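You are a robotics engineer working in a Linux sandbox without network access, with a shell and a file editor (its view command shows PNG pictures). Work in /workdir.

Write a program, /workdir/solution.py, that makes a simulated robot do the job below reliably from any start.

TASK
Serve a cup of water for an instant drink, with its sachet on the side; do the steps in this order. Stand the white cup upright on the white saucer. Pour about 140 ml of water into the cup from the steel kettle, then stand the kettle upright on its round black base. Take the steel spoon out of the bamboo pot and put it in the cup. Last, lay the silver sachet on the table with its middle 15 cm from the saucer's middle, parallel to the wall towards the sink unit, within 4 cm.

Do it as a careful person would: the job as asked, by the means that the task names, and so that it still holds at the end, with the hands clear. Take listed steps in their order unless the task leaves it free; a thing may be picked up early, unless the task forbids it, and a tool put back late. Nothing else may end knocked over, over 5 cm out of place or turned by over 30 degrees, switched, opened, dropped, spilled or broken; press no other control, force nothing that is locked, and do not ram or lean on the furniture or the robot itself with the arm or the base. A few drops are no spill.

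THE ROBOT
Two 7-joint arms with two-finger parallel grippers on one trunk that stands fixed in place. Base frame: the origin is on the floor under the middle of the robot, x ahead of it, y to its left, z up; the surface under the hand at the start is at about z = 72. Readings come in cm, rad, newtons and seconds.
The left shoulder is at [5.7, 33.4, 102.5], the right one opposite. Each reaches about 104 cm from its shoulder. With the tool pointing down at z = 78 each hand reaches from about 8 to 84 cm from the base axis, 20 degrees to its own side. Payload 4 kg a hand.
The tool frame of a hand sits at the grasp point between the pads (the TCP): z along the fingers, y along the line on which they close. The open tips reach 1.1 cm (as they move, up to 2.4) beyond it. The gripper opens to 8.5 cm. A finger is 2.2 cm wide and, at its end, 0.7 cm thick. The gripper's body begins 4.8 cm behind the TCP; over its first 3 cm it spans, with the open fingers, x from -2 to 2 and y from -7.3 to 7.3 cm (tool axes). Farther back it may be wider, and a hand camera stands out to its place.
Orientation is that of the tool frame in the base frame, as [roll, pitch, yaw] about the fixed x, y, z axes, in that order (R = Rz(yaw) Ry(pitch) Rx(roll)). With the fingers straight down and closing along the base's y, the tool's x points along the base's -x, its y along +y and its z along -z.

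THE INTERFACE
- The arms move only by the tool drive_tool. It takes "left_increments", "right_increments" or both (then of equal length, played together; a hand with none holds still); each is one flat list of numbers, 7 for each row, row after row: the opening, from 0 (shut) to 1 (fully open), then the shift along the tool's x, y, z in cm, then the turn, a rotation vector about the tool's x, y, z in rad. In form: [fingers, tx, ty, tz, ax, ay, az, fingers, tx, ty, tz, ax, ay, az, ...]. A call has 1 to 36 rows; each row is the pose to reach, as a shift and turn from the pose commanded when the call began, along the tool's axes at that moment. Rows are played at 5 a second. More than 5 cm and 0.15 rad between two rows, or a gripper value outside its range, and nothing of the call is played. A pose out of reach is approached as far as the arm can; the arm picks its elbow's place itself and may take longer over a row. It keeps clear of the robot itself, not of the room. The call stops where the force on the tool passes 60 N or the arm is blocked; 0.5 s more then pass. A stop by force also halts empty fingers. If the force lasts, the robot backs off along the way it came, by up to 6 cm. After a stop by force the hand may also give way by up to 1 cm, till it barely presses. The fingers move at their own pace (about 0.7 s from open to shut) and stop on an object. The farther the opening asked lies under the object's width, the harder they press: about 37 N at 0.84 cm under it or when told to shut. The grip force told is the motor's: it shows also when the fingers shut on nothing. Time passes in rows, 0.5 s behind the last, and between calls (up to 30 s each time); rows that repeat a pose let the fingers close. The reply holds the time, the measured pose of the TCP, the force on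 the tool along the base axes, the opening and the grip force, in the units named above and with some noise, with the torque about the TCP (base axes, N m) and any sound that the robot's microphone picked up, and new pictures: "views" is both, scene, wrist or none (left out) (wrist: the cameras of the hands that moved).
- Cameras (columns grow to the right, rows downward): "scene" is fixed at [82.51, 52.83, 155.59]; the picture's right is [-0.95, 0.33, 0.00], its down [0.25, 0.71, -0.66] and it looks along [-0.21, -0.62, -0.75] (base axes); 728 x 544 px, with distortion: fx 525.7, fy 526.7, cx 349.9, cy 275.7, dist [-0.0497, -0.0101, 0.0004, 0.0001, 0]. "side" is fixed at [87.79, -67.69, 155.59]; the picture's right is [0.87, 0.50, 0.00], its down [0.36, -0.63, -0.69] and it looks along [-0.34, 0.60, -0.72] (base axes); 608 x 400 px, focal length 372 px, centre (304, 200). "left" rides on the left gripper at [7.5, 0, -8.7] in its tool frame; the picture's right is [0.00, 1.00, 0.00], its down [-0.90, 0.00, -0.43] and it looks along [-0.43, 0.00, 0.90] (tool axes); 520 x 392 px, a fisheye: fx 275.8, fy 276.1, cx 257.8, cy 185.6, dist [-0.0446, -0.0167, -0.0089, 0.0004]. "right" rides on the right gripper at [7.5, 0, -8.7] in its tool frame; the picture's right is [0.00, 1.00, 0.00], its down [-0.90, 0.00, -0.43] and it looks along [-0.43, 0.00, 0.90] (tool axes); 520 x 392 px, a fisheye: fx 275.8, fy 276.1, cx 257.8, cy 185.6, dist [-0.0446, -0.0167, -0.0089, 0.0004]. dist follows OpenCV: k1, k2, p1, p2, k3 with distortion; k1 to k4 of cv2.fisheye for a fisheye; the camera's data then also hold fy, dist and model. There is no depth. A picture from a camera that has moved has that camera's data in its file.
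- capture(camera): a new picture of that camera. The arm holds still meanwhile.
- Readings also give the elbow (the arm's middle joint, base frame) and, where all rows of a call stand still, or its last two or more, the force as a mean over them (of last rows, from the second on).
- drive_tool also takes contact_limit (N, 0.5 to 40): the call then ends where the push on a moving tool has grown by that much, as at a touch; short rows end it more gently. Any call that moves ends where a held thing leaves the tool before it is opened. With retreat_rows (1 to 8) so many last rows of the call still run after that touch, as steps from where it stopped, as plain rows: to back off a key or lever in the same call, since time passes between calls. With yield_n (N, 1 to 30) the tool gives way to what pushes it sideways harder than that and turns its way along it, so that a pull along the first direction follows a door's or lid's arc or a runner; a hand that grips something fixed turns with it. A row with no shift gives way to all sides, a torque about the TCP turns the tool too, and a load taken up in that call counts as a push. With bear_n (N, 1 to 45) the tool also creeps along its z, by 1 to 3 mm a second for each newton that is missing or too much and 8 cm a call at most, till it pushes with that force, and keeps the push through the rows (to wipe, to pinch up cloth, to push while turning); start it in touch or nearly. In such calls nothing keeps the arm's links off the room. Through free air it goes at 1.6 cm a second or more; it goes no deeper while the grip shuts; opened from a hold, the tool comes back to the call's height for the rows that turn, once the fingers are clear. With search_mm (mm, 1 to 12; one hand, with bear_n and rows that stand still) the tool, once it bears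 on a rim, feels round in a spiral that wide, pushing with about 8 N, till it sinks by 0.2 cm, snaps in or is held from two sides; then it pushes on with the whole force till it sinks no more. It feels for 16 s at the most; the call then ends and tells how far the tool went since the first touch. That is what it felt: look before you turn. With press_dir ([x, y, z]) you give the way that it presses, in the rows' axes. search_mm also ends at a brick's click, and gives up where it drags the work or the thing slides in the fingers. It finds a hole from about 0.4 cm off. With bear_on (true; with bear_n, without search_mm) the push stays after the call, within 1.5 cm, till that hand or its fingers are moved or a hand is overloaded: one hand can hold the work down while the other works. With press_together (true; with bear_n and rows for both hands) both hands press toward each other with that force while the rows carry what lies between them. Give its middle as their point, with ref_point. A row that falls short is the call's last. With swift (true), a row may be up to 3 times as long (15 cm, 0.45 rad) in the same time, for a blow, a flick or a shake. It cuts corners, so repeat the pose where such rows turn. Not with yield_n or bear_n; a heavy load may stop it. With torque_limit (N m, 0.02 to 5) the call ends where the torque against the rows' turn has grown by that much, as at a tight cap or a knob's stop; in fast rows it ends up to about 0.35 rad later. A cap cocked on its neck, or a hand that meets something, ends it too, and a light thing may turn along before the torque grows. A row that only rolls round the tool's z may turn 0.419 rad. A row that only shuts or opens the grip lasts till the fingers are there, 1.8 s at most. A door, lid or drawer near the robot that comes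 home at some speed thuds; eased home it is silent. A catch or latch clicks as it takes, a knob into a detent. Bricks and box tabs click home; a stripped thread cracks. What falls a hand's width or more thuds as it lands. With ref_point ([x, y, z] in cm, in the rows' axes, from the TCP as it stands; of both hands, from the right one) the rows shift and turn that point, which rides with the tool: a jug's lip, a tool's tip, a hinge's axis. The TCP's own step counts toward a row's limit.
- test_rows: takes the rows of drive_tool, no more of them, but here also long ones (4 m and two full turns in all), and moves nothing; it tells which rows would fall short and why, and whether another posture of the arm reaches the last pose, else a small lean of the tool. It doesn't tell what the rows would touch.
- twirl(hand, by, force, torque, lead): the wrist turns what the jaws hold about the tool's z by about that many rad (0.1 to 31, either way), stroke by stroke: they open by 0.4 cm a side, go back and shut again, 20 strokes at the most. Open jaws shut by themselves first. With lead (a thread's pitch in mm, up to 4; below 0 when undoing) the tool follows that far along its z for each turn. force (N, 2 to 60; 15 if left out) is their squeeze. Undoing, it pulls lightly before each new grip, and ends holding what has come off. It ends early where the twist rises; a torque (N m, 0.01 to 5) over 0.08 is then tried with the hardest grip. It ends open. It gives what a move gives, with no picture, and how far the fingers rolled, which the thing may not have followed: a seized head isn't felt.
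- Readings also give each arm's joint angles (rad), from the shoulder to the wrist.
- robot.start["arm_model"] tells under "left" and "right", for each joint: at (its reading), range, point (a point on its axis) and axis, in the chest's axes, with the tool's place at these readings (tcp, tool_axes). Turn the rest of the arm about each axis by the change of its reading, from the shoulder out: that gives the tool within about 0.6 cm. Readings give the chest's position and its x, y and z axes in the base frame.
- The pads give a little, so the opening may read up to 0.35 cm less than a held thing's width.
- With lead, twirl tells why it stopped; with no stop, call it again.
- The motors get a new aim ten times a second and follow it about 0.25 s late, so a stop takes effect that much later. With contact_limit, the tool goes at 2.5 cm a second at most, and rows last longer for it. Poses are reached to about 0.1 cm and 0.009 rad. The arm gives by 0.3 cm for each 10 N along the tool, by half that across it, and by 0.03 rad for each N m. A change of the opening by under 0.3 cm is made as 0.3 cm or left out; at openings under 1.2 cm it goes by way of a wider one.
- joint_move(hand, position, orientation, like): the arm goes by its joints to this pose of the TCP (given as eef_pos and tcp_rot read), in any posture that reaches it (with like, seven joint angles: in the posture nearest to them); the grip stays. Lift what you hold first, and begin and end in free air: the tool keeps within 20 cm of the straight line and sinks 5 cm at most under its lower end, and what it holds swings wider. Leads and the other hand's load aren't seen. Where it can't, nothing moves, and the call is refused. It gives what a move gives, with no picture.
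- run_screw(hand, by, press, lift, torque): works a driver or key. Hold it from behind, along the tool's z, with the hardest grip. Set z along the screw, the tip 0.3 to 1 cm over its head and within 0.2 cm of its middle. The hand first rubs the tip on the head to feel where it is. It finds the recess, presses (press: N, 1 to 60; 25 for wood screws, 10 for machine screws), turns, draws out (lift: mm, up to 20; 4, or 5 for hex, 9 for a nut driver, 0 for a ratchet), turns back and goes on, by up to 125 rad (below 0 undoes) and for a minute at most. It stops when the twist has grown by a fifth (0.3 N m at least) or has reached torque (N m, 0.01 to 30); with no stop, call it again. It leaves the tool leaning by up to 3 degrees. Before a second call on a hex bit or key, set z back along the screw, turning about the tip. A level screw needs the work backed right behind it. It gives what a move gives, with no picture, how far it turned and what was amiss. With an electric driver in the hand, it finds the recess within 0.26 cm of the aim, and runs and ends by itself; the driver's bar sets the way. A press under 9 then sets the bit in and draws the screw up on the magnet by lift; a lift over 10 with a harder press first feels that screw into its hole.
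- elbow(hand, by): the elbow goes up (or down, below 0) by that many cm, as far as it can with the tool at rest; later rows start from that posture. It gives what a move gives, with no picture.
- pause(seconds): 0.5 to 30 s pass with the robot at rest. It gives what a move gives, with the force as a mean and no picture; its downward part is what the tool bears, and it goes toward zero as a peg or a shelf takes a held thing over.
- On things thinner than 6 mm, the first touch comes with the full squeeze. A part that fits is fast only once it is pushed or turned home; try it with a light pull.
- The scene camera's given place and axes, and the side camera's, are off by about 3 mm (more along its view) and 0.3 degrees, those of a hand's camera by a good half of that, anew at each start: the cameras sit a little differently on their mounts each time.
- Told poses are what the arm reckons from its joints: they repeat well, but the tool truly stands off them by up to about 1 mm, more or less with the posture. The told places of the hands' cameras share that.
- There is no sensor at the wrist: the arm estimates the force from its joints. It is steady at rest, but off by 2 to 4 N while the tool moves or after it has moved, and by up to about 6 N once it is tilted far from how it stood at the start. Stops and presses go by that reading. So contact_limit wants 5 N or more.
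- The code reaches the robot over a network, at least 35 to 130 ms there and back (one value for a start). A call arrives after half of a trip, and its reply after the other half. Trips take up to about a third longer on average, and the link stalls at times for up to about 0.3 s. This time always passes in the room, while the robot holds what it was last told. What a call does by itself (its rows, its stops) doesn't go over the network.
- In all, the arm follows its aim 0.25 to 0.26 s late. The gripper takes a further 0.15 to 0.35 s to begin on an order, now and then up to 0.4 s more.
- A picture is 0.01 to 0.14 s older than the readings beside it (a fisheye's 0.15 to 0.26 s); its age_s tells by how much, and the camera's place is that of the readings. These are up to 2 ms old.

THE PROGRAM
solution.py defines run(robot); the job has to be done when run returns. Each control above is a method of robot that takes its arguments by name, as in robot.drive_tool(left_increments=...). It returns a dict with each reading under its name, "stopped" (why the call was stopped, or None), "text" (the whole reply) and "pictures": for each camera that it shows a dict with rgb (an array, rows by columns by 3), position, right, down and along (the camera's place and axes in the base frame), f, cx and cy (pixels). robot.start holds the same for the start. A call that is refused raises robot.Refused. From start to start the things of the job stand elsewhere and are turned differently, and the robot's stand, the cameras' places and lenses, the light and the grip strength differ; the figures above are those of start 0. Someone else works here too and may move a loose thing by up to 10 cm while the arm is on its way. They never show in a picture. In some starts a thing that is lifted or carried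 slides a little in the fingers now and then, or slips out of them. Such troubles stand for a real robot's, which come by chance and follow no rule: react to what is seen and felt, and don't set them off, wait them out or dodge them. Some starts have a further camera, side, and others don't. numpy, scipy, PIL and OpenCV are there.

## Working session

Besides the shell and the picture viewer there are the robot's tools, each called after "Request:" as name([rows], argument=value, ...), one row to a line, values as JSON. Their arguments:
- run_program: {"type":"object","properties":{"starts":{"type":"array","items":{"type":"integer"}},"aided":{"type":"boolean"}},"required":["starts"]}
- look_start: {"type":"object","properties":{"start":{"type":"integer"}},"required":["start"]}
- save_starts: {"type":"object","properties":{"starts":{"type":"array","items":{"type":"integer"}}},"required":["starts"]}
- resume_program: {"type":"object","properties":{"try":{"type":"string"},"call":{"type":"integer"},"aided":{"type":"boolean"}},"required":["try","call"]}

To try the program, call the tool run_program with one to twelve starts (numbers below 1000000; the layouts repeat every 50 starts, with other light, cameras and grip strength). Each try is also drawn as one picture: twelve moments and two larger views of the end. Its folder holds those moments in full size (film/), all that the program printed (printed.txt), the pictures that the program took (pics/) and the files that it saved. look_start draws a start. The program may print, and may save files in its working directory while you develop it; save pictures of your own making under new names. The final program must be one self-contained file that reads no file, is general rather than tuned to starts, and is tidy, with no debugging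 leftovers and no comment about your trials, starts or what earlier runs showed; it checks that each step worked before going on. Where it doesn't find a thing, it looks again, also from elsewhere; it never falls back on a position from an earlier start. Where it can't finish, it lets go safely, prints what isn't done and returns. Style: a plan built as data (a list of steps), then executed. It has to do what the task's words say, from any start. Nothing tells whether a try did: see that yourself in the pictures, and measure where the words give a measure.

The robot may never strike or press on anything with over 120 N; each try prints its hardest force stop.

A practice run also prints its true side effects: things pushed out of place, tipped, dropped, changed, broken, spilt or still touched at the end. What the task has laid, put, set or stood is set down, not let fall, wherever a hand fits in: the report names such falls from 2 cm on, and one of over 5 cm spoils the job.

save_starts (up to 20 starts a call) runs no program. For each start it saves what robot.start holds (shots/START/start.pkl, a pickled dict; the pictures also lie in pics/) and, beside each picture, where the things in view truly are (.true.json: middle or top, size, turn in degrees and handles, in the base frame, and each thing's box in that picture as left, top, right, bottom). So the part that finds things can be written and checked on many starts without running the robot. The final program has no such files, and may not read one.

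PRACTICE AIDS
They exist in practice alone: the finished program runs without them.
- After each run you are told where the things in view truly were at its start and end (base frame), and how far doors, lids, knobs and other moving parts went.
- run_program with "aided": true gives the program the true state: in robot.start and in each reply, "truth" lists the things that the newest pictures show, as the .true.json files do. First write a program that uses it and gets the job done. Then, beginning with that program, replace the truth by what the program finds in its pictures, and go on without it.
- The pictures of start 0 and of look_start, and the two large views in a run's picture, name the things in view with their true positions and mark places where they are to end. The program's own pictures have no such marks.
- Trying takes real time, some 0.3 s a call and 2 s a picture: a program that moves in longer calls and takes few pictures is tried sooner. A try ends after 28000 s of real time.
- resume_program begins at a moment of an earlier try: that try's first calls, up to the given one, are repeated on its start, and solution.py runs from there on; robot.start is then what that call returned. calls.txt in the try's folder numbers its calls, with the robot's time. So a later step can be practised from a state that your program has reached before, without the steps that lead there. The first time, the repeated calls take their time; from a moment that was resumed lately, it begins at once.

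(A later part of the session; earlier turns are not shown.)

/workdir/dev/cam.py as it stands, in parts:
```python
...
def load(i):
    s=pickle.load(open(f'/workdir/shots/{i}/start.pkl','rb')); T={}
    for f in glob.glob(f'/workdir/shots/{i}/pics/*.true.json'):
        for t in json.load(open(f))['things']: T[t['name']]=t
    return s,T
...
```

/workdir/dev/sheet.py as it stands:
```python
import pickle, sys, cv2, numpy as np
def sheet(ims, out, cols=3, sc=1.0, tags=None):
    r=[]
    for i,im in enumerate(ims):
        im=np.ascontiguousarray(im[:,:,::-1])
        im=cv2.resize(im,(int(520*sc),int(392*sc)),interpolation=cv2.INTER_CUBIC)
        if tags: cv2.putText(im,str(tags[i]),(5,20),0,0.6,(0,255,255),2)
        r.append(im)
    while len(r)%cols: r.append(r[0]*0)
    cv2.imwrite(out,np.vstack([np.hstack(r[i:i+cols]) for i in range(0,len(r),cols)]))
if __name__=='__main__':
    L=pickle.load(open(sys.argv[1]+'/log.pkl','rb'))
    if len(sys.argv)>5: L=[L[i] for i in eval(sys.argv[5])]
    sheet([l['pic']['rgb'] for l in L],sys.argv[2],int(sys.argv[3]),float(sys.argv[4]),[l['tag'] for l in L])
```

Request:
run_program(starts=[19], aided=true)

```text
start 19: the program ran to its end; ended at 109 s after 83 calls; force stops 0; side effects: kettle is still touched; picture: runs/014_start19/film.png
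truly, at the start (base frame, cm): cup middle [63.2, 36.0, 75.0], turned -9.0 degrees; saucer middle [57.6, 16.9, 72.9], turned -90.0 degrees; electric kettle middle [57.7, -35.1, 82.9], turned -169.0 degrees; kettle base top [91.1, -29.9, 73.6], turned -138.0 degrees; spoon middle [73.7, 16.1, 79.9], turned 142.0 degrees; drink sachet middle [96.4, -10.6, 72.5], turned -142.0 degrees; pale worktable top top [72.7, -14.0, 72.0], turned -90.0 degrees; kettle switch middle [50.7, -36.5, 93.7], turned to 0.0 degrees (shut 0.0, open 14.0); kettle lid middle [61.1, -34.4, 92.6], turned to -0.0 degrees (shut 0.0, open 78.0)
truly, at the end (base frame, cm): cup middle [58.9, 17.1, 75.5], turned -11.0 degrees; saucer middle [57.6, 16.9, 72.9], turned -90.0 degrees; electric kettle middle [42.2, 6.3, 94.2], turned -149.0 degrees; kettle base top [91.1, -29.9, 73.6], turned -138.0 degrees; spoon middle [73.7, 16.1, 79.9], turned 142.0 degrees; drink sachet middle [96.4, -10.6, 72.5], turned -142.0 degrees; pale worktable top top [72.7, -14.0, 72.0], turned -90.0 degrees; kettle switch middle [39.6, 4.7, 106.8], turned to -0.0 degrees (shut 0.0, open 14.0); kettle lid middle [47.8, 9.7, 102.1], turned to -0.0 degrees (shut 0.0, open 78.0); bamboo pot middle [75.0, 15.0, 77.0], turned -90.0 degrees
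truly, parts that move: kettle switch turns from 0 (shut) to 14 (open) degrees: 0 at the start, 0 to 0 on the way, -0 at the end; kettle lid turns from 0 (shut) to 78 (open) degrees: -0 at the start, -0 to -0 on the way, -0 at the end; kitchen scale tare button slides from 0 (shut) to 2 (open) mm: -0 at the start, -0 to -0 on the way, -0 at the end
0]}, {'name': 'bamboo pot', 'centre': [75.0, 15.0, 77.0], 'size': [8.3, 8.3, 10.0], 'yaw': -90.0, 'tilt': 0, 'foot_top_z': [72.0, 82.0]}], 'pictures': {}}
[-0.983, 1.902, -1.529, 0.679, 0.325, 2.018, 3.058]
  in    t34 roll 0.1 tilt -0.1 yaw -169 foot 72.0| tcp [12.5 -0.5  9.2] | open 8.52 gf 0 Fz 5.2
  grip  t37 roll 0.0 tilt -0.0 yaw -169 foot 72.0| tcp [12.2 -0.5  8.5] | open 8.52 gf 0 Fz 4.4
  toe   t39 roll -0.1 tilt 10.6 yaw -169 foot 71.9| tcp [12.2 -0.4  8.7] | open 8.52 gf 1 Fz -3.3
  lift  t42 roll 0.3 tilt 11.9 yaw -171 foot 80.4| tcp [12.3 -0.5  8.8] | open 8.52 gf 0 Fz -8.7
  15    t50 roll 0.1 tilt 15.5 yaw -147 foot 79.8| tcp [12.2 -0.5  8.8] | open 8.52 gf 1 Fz -8.4
  30    t54 roll 0.2 tilt 30.0 yaw -147 foot 80.1| tcp [12.2 -0.5  8.8] | open 8.55 gf 0 Fz -8.5
  42    t58 roll 0.4 tilt 42.0 yaw -146 foot 74.3| tcp [12.2 -0.5  8.8] | open 8.55 gf 1 Fz -6.6
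  50    t61 roll 0.3 tilt 49.3 yaw -145 foot 74.4| tcp [12.3 -0.5  8.8] | open 8.52 gf 1 Fz -7.8
  53    t64 roll 0.1 tilt 52.1 yaw -146 foot 74.5| tcp [12.2 -0.5  8.8] | open 8.52 gf 1 Fz -7.6
  56    t67 roll 0.2 tilt 55.4 yaw -145 foot 74.5| tcp [12.2 -0.5  8.8] | open 8.52 gf 1 Fz -9.0
  59    t70 roll -0.1 tilt 58.0 yaw -145 foot 74.5| tcp [12.3 -0.5  8.8] | open 8.52 gf 0 Fz -8.6
  62    t73 roll -0.7 tilt 61.1 yaw -145 foot 74.6| tcp [12.2 -0.5  8.8] | open 8.52 gf 0 Fz -9.6
  65    t76 roll -0.5 tilt 63.8 yaw -145 foot 74.5| tcp [12.2 -0.5  8.8] | open 8.48 gf 0 Fz -8.7
  68    t79 roll 0.5 tilt 65.7 yaw -143 foot 74.5| tcp [12.3 -0.8  9. ] | open 8.52 gf 0 Fz -8.3
  71    t82 roll -1.4 tilt 66.3 yaw -145 foot 74.4| tcp [12.5 -0.4  8.8] | open 8.48 gf 0 Fz -7.1
  74    t85 roll 1.8 tilt 65.9 yaw -148 foot 74.4| tcp [12.8 -0.4  8.8] | open 8.48 gf 0 Fz -7.1
  77    t88 roll 1.0 tilt 64.5 yaw -148 foot 74.2| tcp [13.1 -0.4  8.8] | open 8.52 gf 0 Fz -8.8
  80    t91 roll -2.0 tilt 66.3 yaw -145 foot 74.4| tcp [13.2 -0.4  8.8] | open 8.52 gf 0 Fz -8.7
  83    t94 roll -0.0 tilt 65.6 yaw -147 foot 74.4| tcp [13.5 -0.4  8.9] | open 8.52 gf 0 Fz -6.4
  70    t98 roll 0.2 tilt 65.9 yaw -146 foot 74.7| tcp [12.5 -0.4  8.8] | open 8.48 gf 0 Fz -7.2
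  55    t101 roll 0.1 tilt 54.0 yaw -146 foot 74.3| tcp [12.2 -0.4  8.8] | open 8.52 gf 0 Fz -8.3
  40    t105 roll -0.1 tilt 39.7 yaw -146 foot 74.2| tcp [12.2 -0.5  8.8] | open 8.55 gf 0 Fz -8.1
  20    t109 roll -0.1 tilt 20.0 yaw -149 foot 79.9| tcp [12.3 -0.5  8.8] | open 8.55 gf 2 Fz -8.2
[-0.468, 1.925, -1.719, 1.737, 0.461, 0.981, 2.382]
```

```bash
cd /workdir; d=$(ls -d runs/* | tail -1); head -6 $d/printed.txt | cut -c1-900; python3 - <<'E'
import pickle,sys
sys.path.insert(0,'/workdir/dev')
from sheet import *
L=pickle.load(open('/workdir/runs/014_start19/log.pkl','rb'))
L=[l for l in L if l['cam']=='left' and l['tag'] in ('empty','50','56','59','62','65','68','74','55')]
sheet([l['pic']['rgb'] for l in L],'/workdir/pics/a.png',3,1.2,[l['tag'] for l in L])
E
```

```text
SHORT right 6.44 0.166 [-0.665, 0.935, -0.927, 0.747, 0.086, 2.049, 3.063] , 1.0]]
[-0.665, 0.935, -0.927, 0.747, 0.086, 2.049, 3.063]
STOP left stopped in row 6 (left hand): the force on the tool changed by as much
[-0.941, 1.534, -1.206, 1.37, 0.099, 1.086, 1.803]
{'stopped': None, 'text': 'right hand would fall short: row 2 (row 2: joint 6, 7 at its end (1 is at the shoulder); short by 88.9 cm and 0.0 rad; no clear posture reaches the last pose from here)', 'right hand would fall short': 'row 2 (row 2: joint 6, 7 at its end (1 is at the shoulder); short by 88.9 cm and 0.0 rad; no clear posture reaches the last pose from here)', 'truth': [{'name': 'cup', 'centre': [58.9, 17.1, 75.5], 'size': [12.1, 9.4, 6.0], 'yaw': -11.0, 'tilt': 0, 'foot_top_z': [72.5, 78.5], 'handles': [[64.5, 16.1, 76.7]]}, {'name': 'saucer', 'centre': [57.6, 16.9, 72.9], 'size': [14.7, 14.3, 1.8], 'yaw': -90.0, 'tilt': 0, 'foot_top_z': [72.0, 73.8]}, {'name': 'electric kettle', 'centre': [57.7, -35.1, 82.9], 'size': [23.5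, 16.6, 21.7], 'yaw': -169.0, 'tilt': 0, 'foot_top_z': [72.0, 93.7], 'handles': [[47.5, -37.1, 84.5]]}, {'name': 'kettle base', 'top': [91.1, -29.9, 73.6], '
[-0.983, 1.902, -1.529, 0.679, 0.325, 2.018, 3.058]
```

View /workdir/pics/a.png

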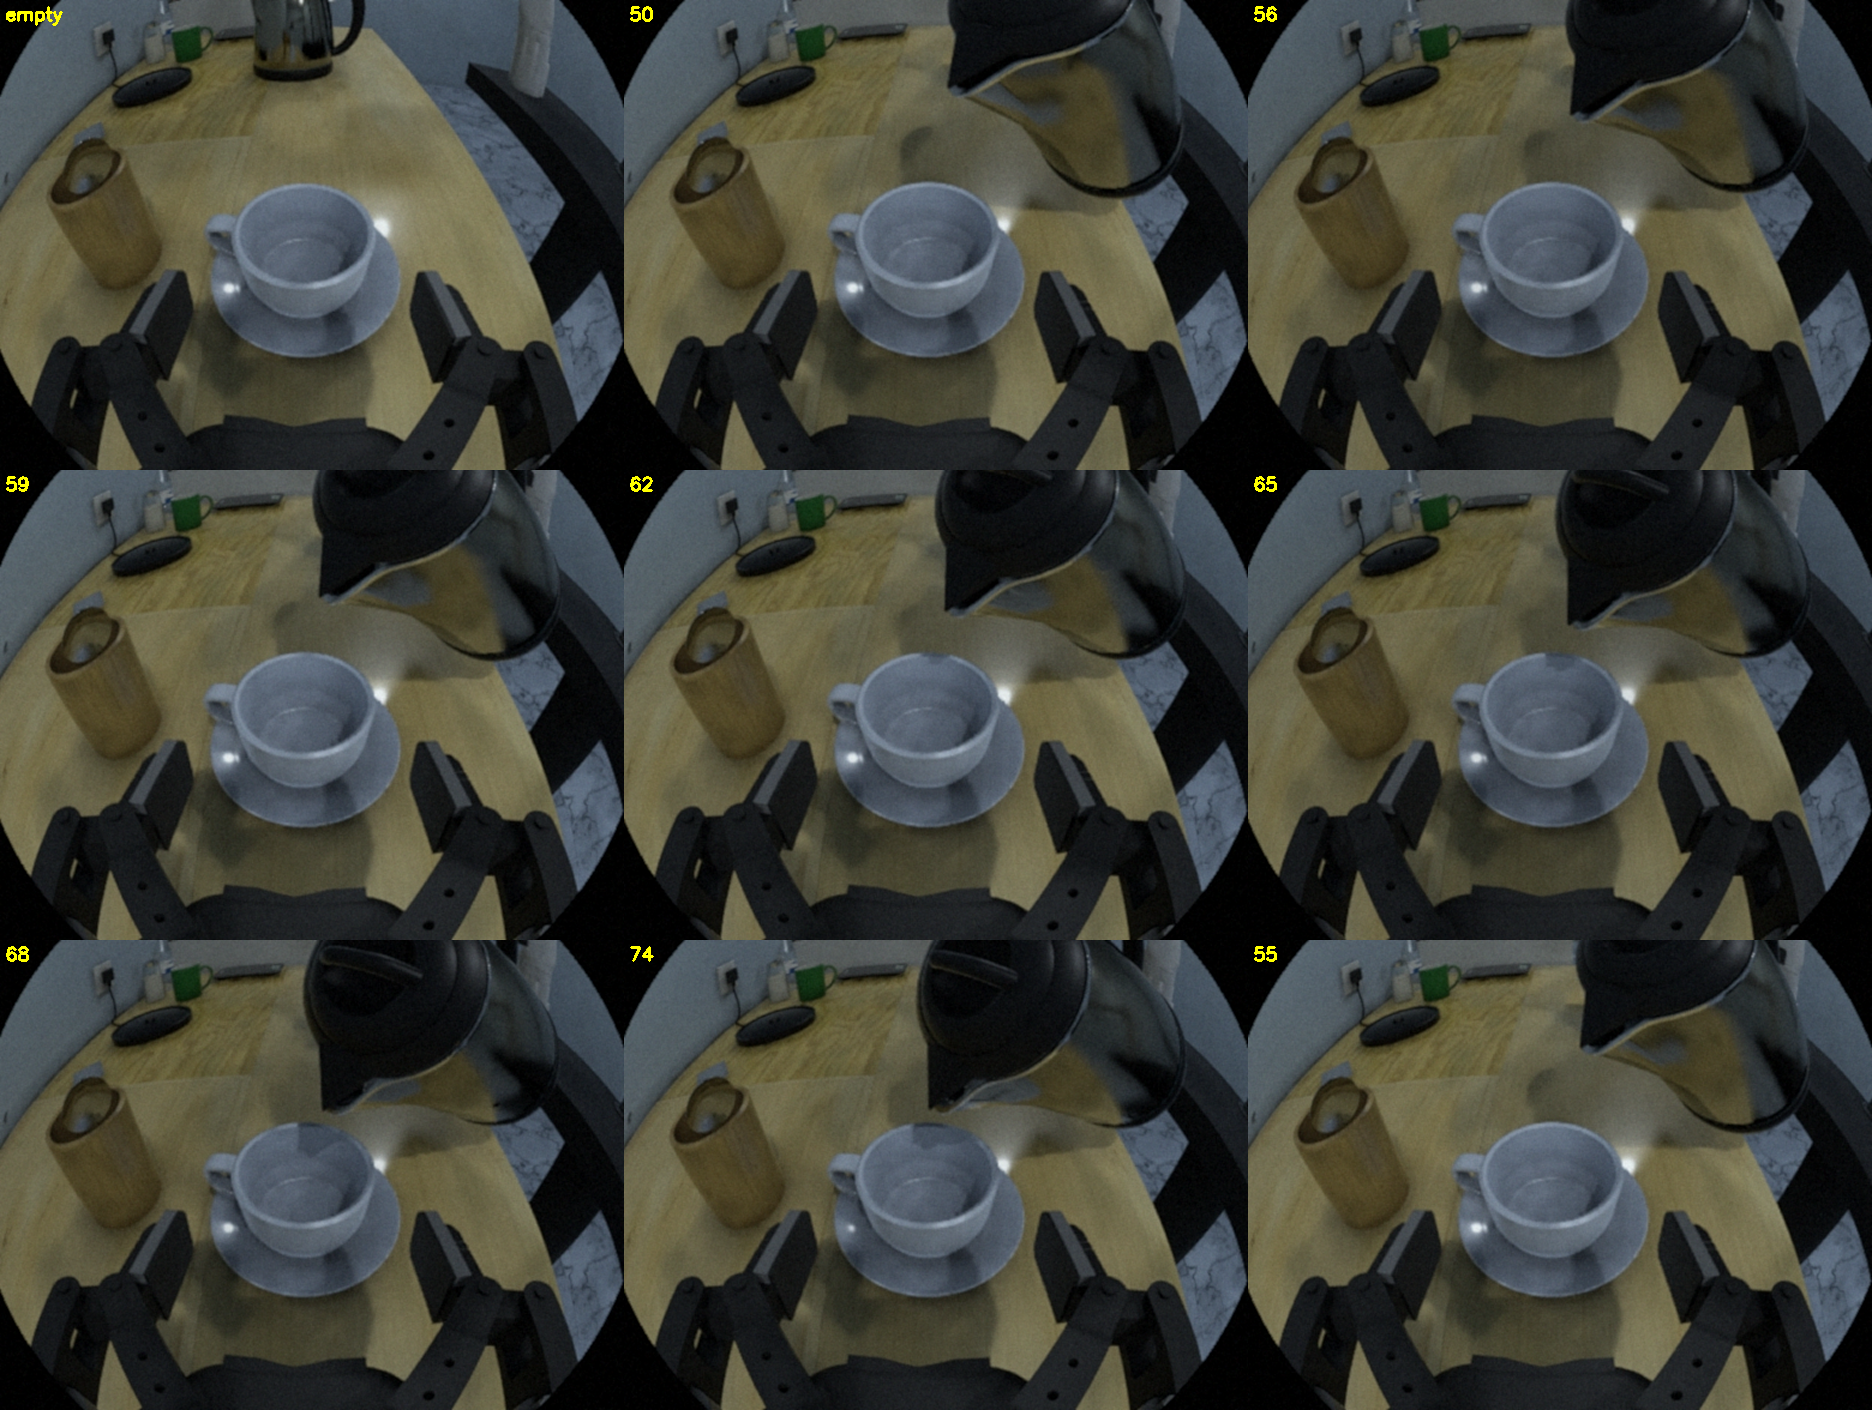

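```bash
cd /workdir; ls; cat dev/lib.py; cat dev/e10.py
```

```text
dev
pics
runs
shots
solution.py
start0
import numpy as np, cv2, pickle, time
from scipy.spatial.transform import Rotation as Rot

def rot_of(rpy): return Rot.from_euler('xyz', rpy).as_matrix()
def unit(v):
    v=np.asarray(v,float); return v/np.linalg.norm(v)
def hdir(a): return np.array([np.cos(a),np.sin(a),0.])
UP=np.array([0,0,1.])
def frame(z, x):
    z=unit(z); x=unit(np.asarray(x,float)-np.dot(x,z)*z); return np.column_stack([x,np.cross(z,x),z])
def down(yaw=0.):
    return frame(-UP,-hdir(yaw))
def pitched(heading, dip):
    z=hdir(heading)*np.cos(dip)-UP*np.sin(dip); x=hdir(heading)*np.sin(dip)+UP*np.cos(dip)
    return frame(z,x)
def rv(v): return Rot.from_rotvec(v).as_matrix()
CAM_P=np.array([7.5,0,-8.7]); CAM_A=unit([-0.43,0,0.903])

class Bot:
    def __init__(s, robot):
        s.quiet=False; s.r=robot; s.last=dict(robot.start); s.cmd={}; s.grip={}; s.log=[]; s.moves=[]
        for h in ('left','right'):
            s.sync(h); s.grip[h]=1.0 if s.last[h+'_opening']>8.3 else 0.0
    def pose(s,h): return np.array(s.last[h+'_eef_pos'],float), rot_of(s.last[h+'_tcp_rot'])
    def sync(s,h): s.cmd[h]=s.pose(h)
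    def note(s,rep):
        s.last.update(rep); return rep
    def rows(s,h,ways,step=3.,turn=0.1):
        out=[]; p,R=s.cmd[h]; g=s.grip[h]
        for w in ways:
            p1=np.asarray(w[0],float); R1=w[1]; g1=w[2] if len(w)>2 and w[2] is not None else g
            d=Rot.from_matrix(R.T@R1).as_rotvec()
            n=max(1,int(np.ceil(max(np.linalg.norm(p1-p)/step,np.linalg.norm(d)/turn)-1e-6)))
            for i in range(1,n+1): out.append((p+(p1-p)*i/n,R@rv(d*i/n),g1))
            p,R,g=p1,R1,g1
        return out
    def flat(s,h,rows):
        p0,R0=s.cmd[h]; f=[]
        for p,R,g in rows: f+=[float(g)]+[float(a) for a in R0.T@(p-p0)]+[float(a) for a in Rot.from_matrix(R0.T@R).as_rotvec()]
        return f
    def play(s,h,rows,**kw):
        rep=None
        for i in range(0,len(rows),36):
            part=rows[i:i+36]; q0=list(s.last[h+'_joint angles'])
            rep=s.note(s.r.drive_tool(**{h+'_increments':s.flat(h,part)},**kw))
            s.grip[h]=part[-1][2]; s.moves.append((h,q0,part,list(rep[h+'_joint angles']),rep['stopped']))
            if rep['stopped']:
                if 'left the tool' in rep['stopped']:
                    n=int(rep['stopped'].split('row ')[1].split()[0]); s.sync(h); print('(alarm)',end=' ')
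                    return s.play(h,rows[i+n-1:],**kw)
                s.sync(h); s.quiet or print('STOP',h,rep['stopped'][:70]); return rep
            s.cmd[h]=(part[-1][0],part[-1][1])
        return rep
    def move(s,h,p,R=None,g=None,step=3.,turn=0.1,**kw):
        R=s.cmd[h][1] if R is None else R
        rep=s.play(h,s.rows(h,[(p,R,g)],step,turn),**kw)
        e=np.linalg.norm(s.pose(h)[0]-p); a=np.linalg.norm(Rot.from_matrix(s.pose(h)[1].T@R).as_rotvec())
        if not rep['stopped'] and (e>1 or a>0.12):
            print('SHORT',h,round(e,2),round(a,3),rep[h+'_joint angles'],rep['text'].split('chest axes')[1][60:400]); s.sync(h)
        return rep
    def jmove(s,h,p,R,like=None):
        kw={} if like is None else {'like':[float(a) for a in like]}
        rep=s.note(s.r.joint_move(hand=h,position=[float(a) for a in p],orientation=[float(a) for a in Rot.from_matrix(R).as_euler('xyz')],**kw))
        s.sync(h); return rep
    def fingers(s,h,g,n=1,**kw):
        p,R=s.cmd[h]; return s.play(h,[(p,R,g)]*n,**kw)
    def snap(s,cam,tag=''):
        rep=s.note(s.r.capture(camera=cam)); pic=rep['pictures'][cam]
        s.log.append(dict(tag=tag,cam=cam,pic=pic,truth=rep.get('truth'),state={k:v for k,v in s.last.items() if k not in('pictures','arm_model','truth')}))
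        return pic
    def save(s):
        pickle.dump(s.log,open('log.pkl','wb')); pickle.dump(s.moves,open('moves.pkl','wb'))
    def show(s,h,tag=''):
        L=s.last; print(tag,'t',L['clock'],'p',L[h+'_eef_pos'],'rot',L[h+'_tcp_rot'],'F',L[h+'_force'],'M',L[h+'_moment'],'open',L[h+'_opening'],'gf',L[h+'_gripper_force'])
def truth(rep):
    t=rep['truth']
    if isinstance(t,dict): t=t['things']
    return {a['name']:a for a in t}
def cam_pose(eye,target,xhint):
    """tool pose whose camera sits at eye and looks at target"""
    C=frame(np.asarray(target,float)-eye,xhint); C0=frame(CAM_A,[1,0,0])
    R=C@C0.T
    return np.asarray(eye,float)-R@CAM_P,R
def ktruth(b,hand='right',cam='right',tag='',pr=True):
    b.snap(cam,tag); t=truth(b.last)
    if 'electric kettle' not in t or 'kettle lid' not in t: b.snap('scene',tag); t={**t,**truth(b.last)}
    K=t['electric kettle']; C=np.array(K['centre']); a=np.radians(K['yaw'])
    from scipy.optimize import least_squares
    pts=[(C,[3.45,0,10.9]),(K['handles'][0],[13.92,0,12.5])]
    if 'kettle lid' in t: pts+=[(t['kettle lid']['centre'],[-0.05,0,20.6]),(t['kettle lid']['pivot'],[6.3,0,20.6])]
    if 'kettle switch' in t: pts+=[(t['kettle switch']['centre'],[10.6,0,21.7])]
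    A=np.array([p[0] for p in pts],float); B=np.array([p[1] for p in pts],float)
    Rk=Rot.align_vectors(A-A.mean(0),B-B.mean(0))[0].as_matrix(); k=A.mean(0)-Rk@B.mean(0)
    p,R=b.pose(hand); L=b.last; e=Rot.from_matrix(Rk).as_euler('xyz',degrees=True)
    if pr: print('  %-5s t%.0f roll %.1f tilt %.1f yaw %.0f foot %.1f| tcp %s | open %.2f gf %.0f Fz %.1f'%(tag,L['clock'],e[0],-e[1],e[2],K['foot_top_z'][0],(Rk.T@(p-k)).round(1),L[hand+'_opening'],L[hand+'_gripper_force'],L[hand+'_force'][2]))
    return k,Rk

def span(k,Rk,rc,zc,al,deep,dip,side=-1):
    out,s,up=Rk[:,0],Rk[:,1]*side,Rk[:,2]
    al=np.radians(al); x=out*np.cos(al)+up*np.sin(al); n=up*np.cos(al)-out*np.sin(al)
    z=s*np.cos(np.radians(dip))-n*np.sin(np.radians(dip))
    return k+rc*out+zc*up+deep*z, frame(z,x)
def kframe(h,tilt): return rv(UP*h)@rv([0,-tilt,0])
def run(robot):
    b=Bot(robot); b.quiet=False
    T=truth(robot.start)
    a=np.radians(T['cup']['yaw']); c=np.array(T['cup']['centre'])-1.35*hdir(a); c[2]=72
    S=np.array(T['saucer']['centre']); S[2]=72
    R=down(0); off=np.array([0,4.4,0])
    b.move('left',c+off+[0,0,16],R,g=0.4)
    b.move('left',c+off+[0,0,6.2],step=2,contact_limit=10)
    b.fingers('left',0)
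    b.move('left',c+off+[0,0,12],step=2)
    k,Rk=ktruth(b,pr=False)
    rc,zc,al,g=HOLD
    p,R=span(k,Rk,rc,zc,al+15,-14,45); b.move('right',p+[0,0,18],R,g=1); print(b.last['right_joint angles'])
    b.move('left',S+off+[0,0,12])
    b.move('left',S+off+[0,0,8],step=2)
    rep=b.move('left',S+off+[0,0,6],step=0.3,contact_limit=6)
    b.fingers('left',0.4); b.move('left',S+off+[0,0,16]); b.snap('left','cup'); t=truth(b.last)
    a=np.radians(t['cup']['yaw']); c=np.array(t['cup']['centre'])-1.35*hdir(a); c[2]=72
    b.move('left',S+[0,22,28],down(1.5),g=1)
    p,R=cam_pose(c+[0,15,22],c+[0,0,7],UP); b.move('left',p,R); b.snap('left','empty'); print(b.last['left_joint angles'])
    p,R=span(k,Rk,rc+0.4,zc+0.5,al+15,-8,0)
    print(robot.test_rows(right_increments=b.flat('right',[(p,R,1),(p+[0,-90,0],R,1)])))
    b.move('right',p,R); print(b.last['right_joint angles'])
    b.move('right',*span(k,Rk,rc+0.4,zc+0.5,al+15,0.5,0),step=1,contact_limit=6); ktruth(b,tag='in')
    p,R=span(k,Rk,rc,zc,al,0.5,0)
    b.move('right',p,R,turn=0.04); b.fingers('right',g/8.5); ktruth(b,tag='grip')
    h=np.arctan2(Rk[1,0],Rk[0,0]); toe=k-8*hdir(h); K1=kframe(h,0.2)
    p,R=span(toe+8*K1[:,0],K1,rc,zc,al,0.5,0); b.move('right',p,R,turn=0.03); ktruth(b,tag='toe')
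    b.move('right',p+[0,0,9],step=1); k,Rk=ktruth(b,tag='lift')
    h=np.radians(215)
    def go(deg,tag):
        nonlocal k,Rk
        p,R=b.pose('right'); lip=R.T@(k+Rk@[-8.3,0,19.8]-p)
        K=kframe(h,np.radians(deg)); R1=span(k,K,rc,zc,al,0.5,0)[1]; up=(R1@R.T@Rk)[:,2]
        sp=c+(1.5 if deg>35 else 5)*hdir(h)+UP*max(10.5,19.8*up[2]+(3 if deg>35 else 9))
        b.move('right',sp-R1@lip,R1,step=1.5,turn=0.06); b.note(robot.pause(seconds=1.5))
        k,Rk=ktruth(b,cam='left',tag=tag)
    for d in [15,30,42]+list(range(50,84,3))+[70,55,40,20]:
        go(d,str(d))
    print(b.last['right_joint angles'])
    b.save()
HOLD=(12.1,8.65,7.7,8.5)
```

```bash
cd /workdir; cat dev/cam.py dev/kin.py dev/sheet.py; ls runs; ls dev
```

```text
import numpy as np, cv2, pickle, json, glob
def project(pic,P):
    P=np.asarray(P,float)-pic['position']
    x=P@pic['right']; y=P@pic['down']; z=P@pic['along']
    fy=pic.get('fy',pic['f']); m=pic.get('model')
    if m=='fisheye':
        r=np.hypot(x,y)+1e-9; t=np.arctan2(r,z); k=pic['dist']; t2=t*t
        d=t*(1+t2*(k[0]+t2*(k[1]+t2*(k[2]+t2*k[3]))))/r
        d=np.where(t<1.35,d,1e3)
        u,v=x*d,y*d
    else:
        z=np.maximum(z,1e-3); u,v=x/z,y/z
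        if m=='radial':
            k=pic['dist']; r2=u*u+v*v; g=1+r2*(k[0]+r2*(k[1]+r2*k[4]))
            u,v=u*g+2*k[2]*u*v+k[3]*(r2+2*u*u), v*g+k[2]*(r2+2*v*v)+2*k[3]*u*v
            u=np.where(r2<1.5,u,1e3)
    return np.stack([u*pic['f']+pic['cx'],v*fy+pic['cy']],-1)
def rectify(pic,o,ex,ey,xs,ys,interp=cv2.INTER_CUBIC):
    P=np.asarray(o,float)+xs[None,:,None]*np.asarray(ex,float)+ys[:,None,None]*np.asarray(ey,float)
    uv=project(pic,P).astype(np.float32)
    return cv2.remap(pic['rgb'],uv[...,0],uv[...,1],interp)
def grid(im,xs,ys,step=2,col=(0,255,255)):
    im=im.copy(); ov=im.copy()
    for v in np.arange(np.ceil(xs.min()/step)*step,xs.max(),step):
        i=int(np.argmin(abs(xs-v))); ov[:,i]=col; cv2.putText(im,'%g'%v,(i-6,10),0,0.35,col,1); cv2.putText(ov,'%g'%v,(i-6,10),0,0.35,col,1)
    for v in np.arange(np.ceil(ys.min()/step)*step,ys.max(),step):
        i=int(np.argmin(abs(ys-v))); ov[i]=col; cv2.putText(im,'%g'%v,(0,i),0,0.35,col,1); cv2.putText(ov,'%g'%v,(0,i),0,0.35,col,1)
    return cv2.addWeighted(im,0.7,ov,0.3,0)
def load(i):
    s=pickle.load(open(f'/workdir/shots/{i}/start.pkl','rb')); T={}
    for f in glob.glob(f'/workdir/shots/{i}/pics/*.true.json'):
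        for t in json.load(open(f))['things']: T[t['name']]=t
    return s,T
def gam(im,g=0.6): return (255*(im/255.)**g).astype(np.uint8)
import numpy as np
from scipy.spatial.transform import Rotation as Rot
class Arm:
    def __init__(s,start,hand):
        m=start['arm_model'][hand]; s.at=np.array(m['at']); s.lim=np.array(m['range']); c=np.array(start['chest position'])
        s.pt=np.array(m['point'])+c; s.ax=np.array(m['axis']); s.ax/=np.linalg.norm(s.ax,axis=1)[:,None]
        s.tcp=np.array(m['tcp'])+c; s.R0=Rot.from_matrix(np.array(m['tool_axes']).T).as_matrix()
        s.K=[np.array([[0,-a[2],a[1]],[a[2],0,-a[0]],[-a[1],a[0],0]]) for a in s.ax]; s.K2=[k@k for k in s.K]
    def fk(s,q):
        R=np.eye(3); t=np.zeros(3); P=np.empty((7,3)); A=np.empty((7,3))
        for i,d in enumerate(np.asarray(q)-s.at):
            P[i]=R@s.pt[i]+t; A[i]=R@s.ax[i]
            R=R@(np.eye(3)+np.sin(d)*s.K[i]+(1-np.cos(d))*s.K2[i]); t=P[i]-R@s.pt[i]
        return R@s.tcp+t,R@s.R0,P,A
    def jac(s,q):
        p,R,P,A=s.fk(q); return p,R,np.vstack([np.cross(A,p-P).T/100,A.T]),P
import pickle, sys, cv2, numpy as np
def sheet(ims, out, cols=3, sc=1.0, tags=None):
    r=[]
    for i,im in enumerate(ims):
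        im=np.ascontiguousarray(im[:,:,::-1])
        im=cv2.resize(im,(int(520*sc),int(392*sc)),interpolation=cv2.INTER_CUBIC)
        if tags: cv2.putText(im,str(tags[i]),(5,20),0,0.6,(0,255,255),2)
        r.append(im)
    while len(r)%cols: r.append(r[0]*0)
    cv2.imwrite(out,np.vstack([np.hstack(r[i:i+cols]) for i in range(0,len(r),cols)]))
if __name__=='__main__':
    L=pickle.load(open(sys.argv[1]+'/log.pkl','rb'))
    if len(sys.argv)>5: L=[L[i] for i in eval(sys.argv[5])]
    sheet([l['pic']['rgb'] for l in L],sys.argv[2],int(sys.argv[3]),float(sys.argv[4]),[l['tag'] for l in L])
004_start0
005_start0
006_start0
007_start0
008_start0
009_start0
010_start20
011_start20
012_start17
012_start26
012_start3
012_start42
012_start48
012_start70
013_start20
014_start19
cam.py
e1.py
e10.py
e2.py
e3.py
e4.py
e5.py
e6.py
e7.py
e8.py
e9.py
kin.py
lib.py
mont.py
sheet.py
summ.py
t1.py
t2.py
```

View /workdir/start0/pics/000_scene.png

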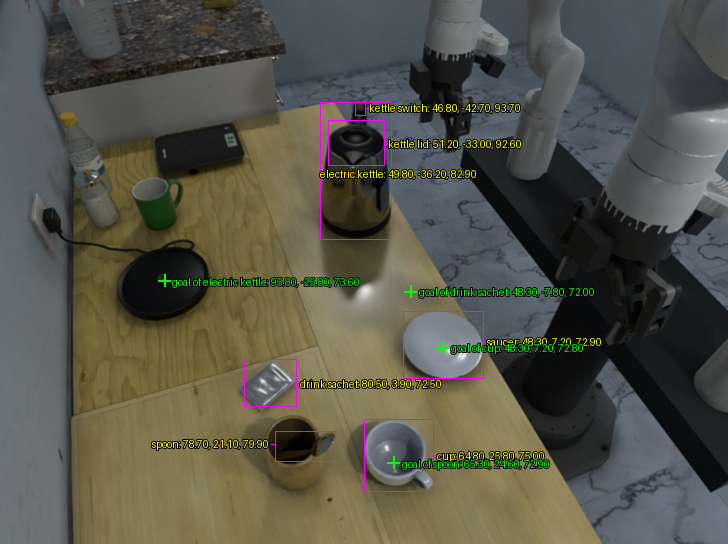

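```bash
cd /workdir; ls -t pics | head -40; cat runs/014_start19/printed.txt | cut -c1-220; cat dev/e9.py
```

```text
a.png
m2.png
m1.png
SHORT right 6.44 0.166 [-0.665, 0.935, -0.927, 0.747, 0.086, 2.049, 3.063] , 1.0]]
[-0.665, 0.935, -0.927, 0.747, 0.086, 2.049, 3.063]
STOP left stopped in row 6 (left hand): the force on the tool changed by as much
[-0.941, 1.534, -1.206, 1.37, 0.099, 1.086, 1.803]
{'stopped': None, 'text': 'right hand would fall short: row 2 (row 2: joint 6, 7 at its end (1 is at the shoulder); short by 88.9 cm and 0.0 rad; no clear posture reaches the last pose from here)', 'right hand would fall
[-0.983, 1.902, -1.529, 0.679, 0.325, 2.018, 3.058]
  in    t34 roll 0.1 tilt -0.1 yaw -169 foot 72.0| tcp [12.5 -0.5  9.2] | open 8.52 gf 0 Fz 5.2
  grip  t37 roll 0.0 tilt -0.0 yaw -169 foot 72.0| tcp [12.2 -0.5  8.5] | open 8.52 gf 0 Fz 4.4
  toe   t39 roll -0.1 tilt 10.6 yaw -169 foot 71.9| tcp [12.2 -0.4  8.7] | open 8.52 gf 1 Fz -3.3
  lift  t42 roll 0.3 tilt 11.9 yaw -171 foot 80.4| tcp [12.3 -0.5  8.8] | open 8.52 gf 0 Fz -8.7
  15    t50 roll 0.1 tilt 15.5 yaw -147 foot 79.8| tcp [12.2 -0.5  8.8] | open 8.52 gf 1 Fz -8.4
  30    t54 roll 0.2 tilt 30.0 yaw -147 foot 80.1| tcp [12.2 -0.5  8.8] | open 8.55 gf 0 Fz -8.5
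  42    t58 roll 0.4 tilt 42.0 yaw -146 foot 74.3| tcp [12.2 -0.5  8.8] | open 8.55 gf 1 Fz -6.6
  50    t61 roll 0.3 tilt 49.3 yaw -145 foot 74.4| tcp [12.3 -0.5  8.8] | open 8.52 gf 1 Fz -7.8
  53    t64 roll 0.1 tilt 52.1 yaw -146 foot 74.5| tcp [12.2 -0.5  8.8] | open 8.52 gf 1 Fz -7.6
  56    t67 roll 0.2 tilt 55.4 yaw -145 foot 74.5| tcp [12.2 -0.5  8.8] | open 8.52 gf 1 Fz -9.0
  59    t70 roll -0.1 tilt 58.0 yaw -145 foot 74.5| tcp [12.3 -0.5  8.8] | open 8.52 gf 0 Fz -8.6
  62    t73 roll -0.7 tilt 61.1 yaw -145 foot 74.6| tcp [12.2 -0.5  8.8] | open 8.52 gf 0 Fz -9.6
  65    t76 roll -0.5 tilt 63.8 yaw -145 foot 74.5| tcp [12.2 -0.5  8.8] | open 8.48 gf 0 Fz -8.7
  68    t79 roll 0.5 tilt 65.7 yaw -143 foot 74.5| tcp [12.3 -0.8  9. ] | open 8.52 gf 0 Fz -8.3
  71    t82 roll -1.4 tilt 66.3 yaw -145 foot 74.4| tcp [12.5 -0.4  8.8] | open 8.48 gf 0 Fz -7.1
  74    t85 roll 1.8 tilt 65.9 yaw -148 foot 74.4| tcp [12.8 -0.4  8.8] | open 8.48 gf 0 Fz -7.1
  77    t88 roll 1.0 tilt 64.5 yaw -148 foot 74.2| tcp [13.1 -0.4  8.8] | open 8.52 gf 0 Fz -8.8
  80    t91 roll -2.0 tilt 66.3 yaw -145 foot 74.4| tcp [13.2 -0.4  8.8] | open 8.52 gf 0 Fz -8.7
  83    t94 roll -0.0 tilt 65.6 yaw -147 foot 74.4| tcp [13.5 -0.4  8.9] | open 8.52 gf 0 Fz -6.4
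  70    t98 roll 0.2 tilt 65.9 yaw -146 foot 74.7| tcp [12.5 -0.4  8.8] | open 8.48 gf 0 Fz -7.2
  55    t101 roll 0.1 tilt 54.0 yaw -146 foot 74.3| tcp [12.2 -0.4  8.8] | open 8.52 gf 0 Fz -8.3
  40    t105 roll -0.1 tilt 39.7 yaw -146 foot 74.2| tcp [12.2 -0.5  8.8] | open 8.55 gf 0 Fz -8.1
  20    t109 roll -0.1 tilt 20.0 yaw -149 foot 79.9| tcp [12.3 -0.5  8.8] | open 8.55 gf 2 Fz -8.2
[-0.468, 1.925, -1.719, 1.737, 0.461, 0.981, 2.382]
def span(k,Rk,rc,zc,al,deep,dip,side=1):
    out,s,up=Rk[:,0],Rk[:,1]*side,Rk[:,2]
    al=np.radians(al); x=out*np.cos(al)+up*np.sin(al); n=up*np.cos(al)-out*np.sin(al)
    z=s*np.cos(np.radians(dip))-n*np.sin(np.radians(dip))
    return k+rc*out+zc*up+deep*z, frame(z,x)
def run(robot):
    b=Bot(robot); b.quiet=False
    b.move('right',[50,-25,112],down(-1.6))
    k,Rk=ktruth(b,pr=False)
    first=True
    for rc,zc,al,g in SWEEP:
        print('=== ',rc,zc,al,g)
        if first:
            p,R=span(k,Rk,rc,zc,al+20,-12,40); b.move('right',p+[0,0,12],R,g=1); first=False
            p,R=span(k,Rk,12,13,al+20,-12,10); b.move('right',p,R); b.snap('right','profile')
        b.move('right',*span(k,Rk,rc+0.4,zc+0.3,al+17,-8,10),g=min(1,(g+1)/8.5))
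        b.move('right',*span(k,Rk,rc+0.4,zc+0.3,al+17,0.5,10),step=1,contact_limit=6); ktruth(b,tag='in')
        p,R=span(k,Rk,rc,zc,al,0.5,10)
        b.move('right',p,R,turn=0.04); b.fingers('right',g/8.5); ktruth(b,tag='grip')
        b.move('right',p+[0,0,7],step=1); ktruth(b,tag='lift')
        b.play('right',b.rows('right',[(p+[3,0,7],R),(p+[-3,0,9],R),(p+[0,3,7],R),(p+[0,0,7],R)],step=2))
        b.note(robot.pause(seconds=8)); ktruth(b,tag='wait'); b.snap('scene','wait')
        b.move('right',p+[0,0,0.3],step=0.5)
        b.move('right',*span(k,Rk,rc+0.4,zc+0.3,al+17,0.5,10),g=min(1,(g+1)/8.5),turn=0.04); b.sync('right')
        b.move('right',b.cmd['right'][0]-10*R[:,2]); k,Rk=ktruth(b,pr=False)
    b.save()
SWEEP=[(12.63,8.95,18,6.75),(12.28,7.85,18.5,5.5),(13.15,11.5,27.6,7.4),(12.1,8.65,7.7,8.5)]
```

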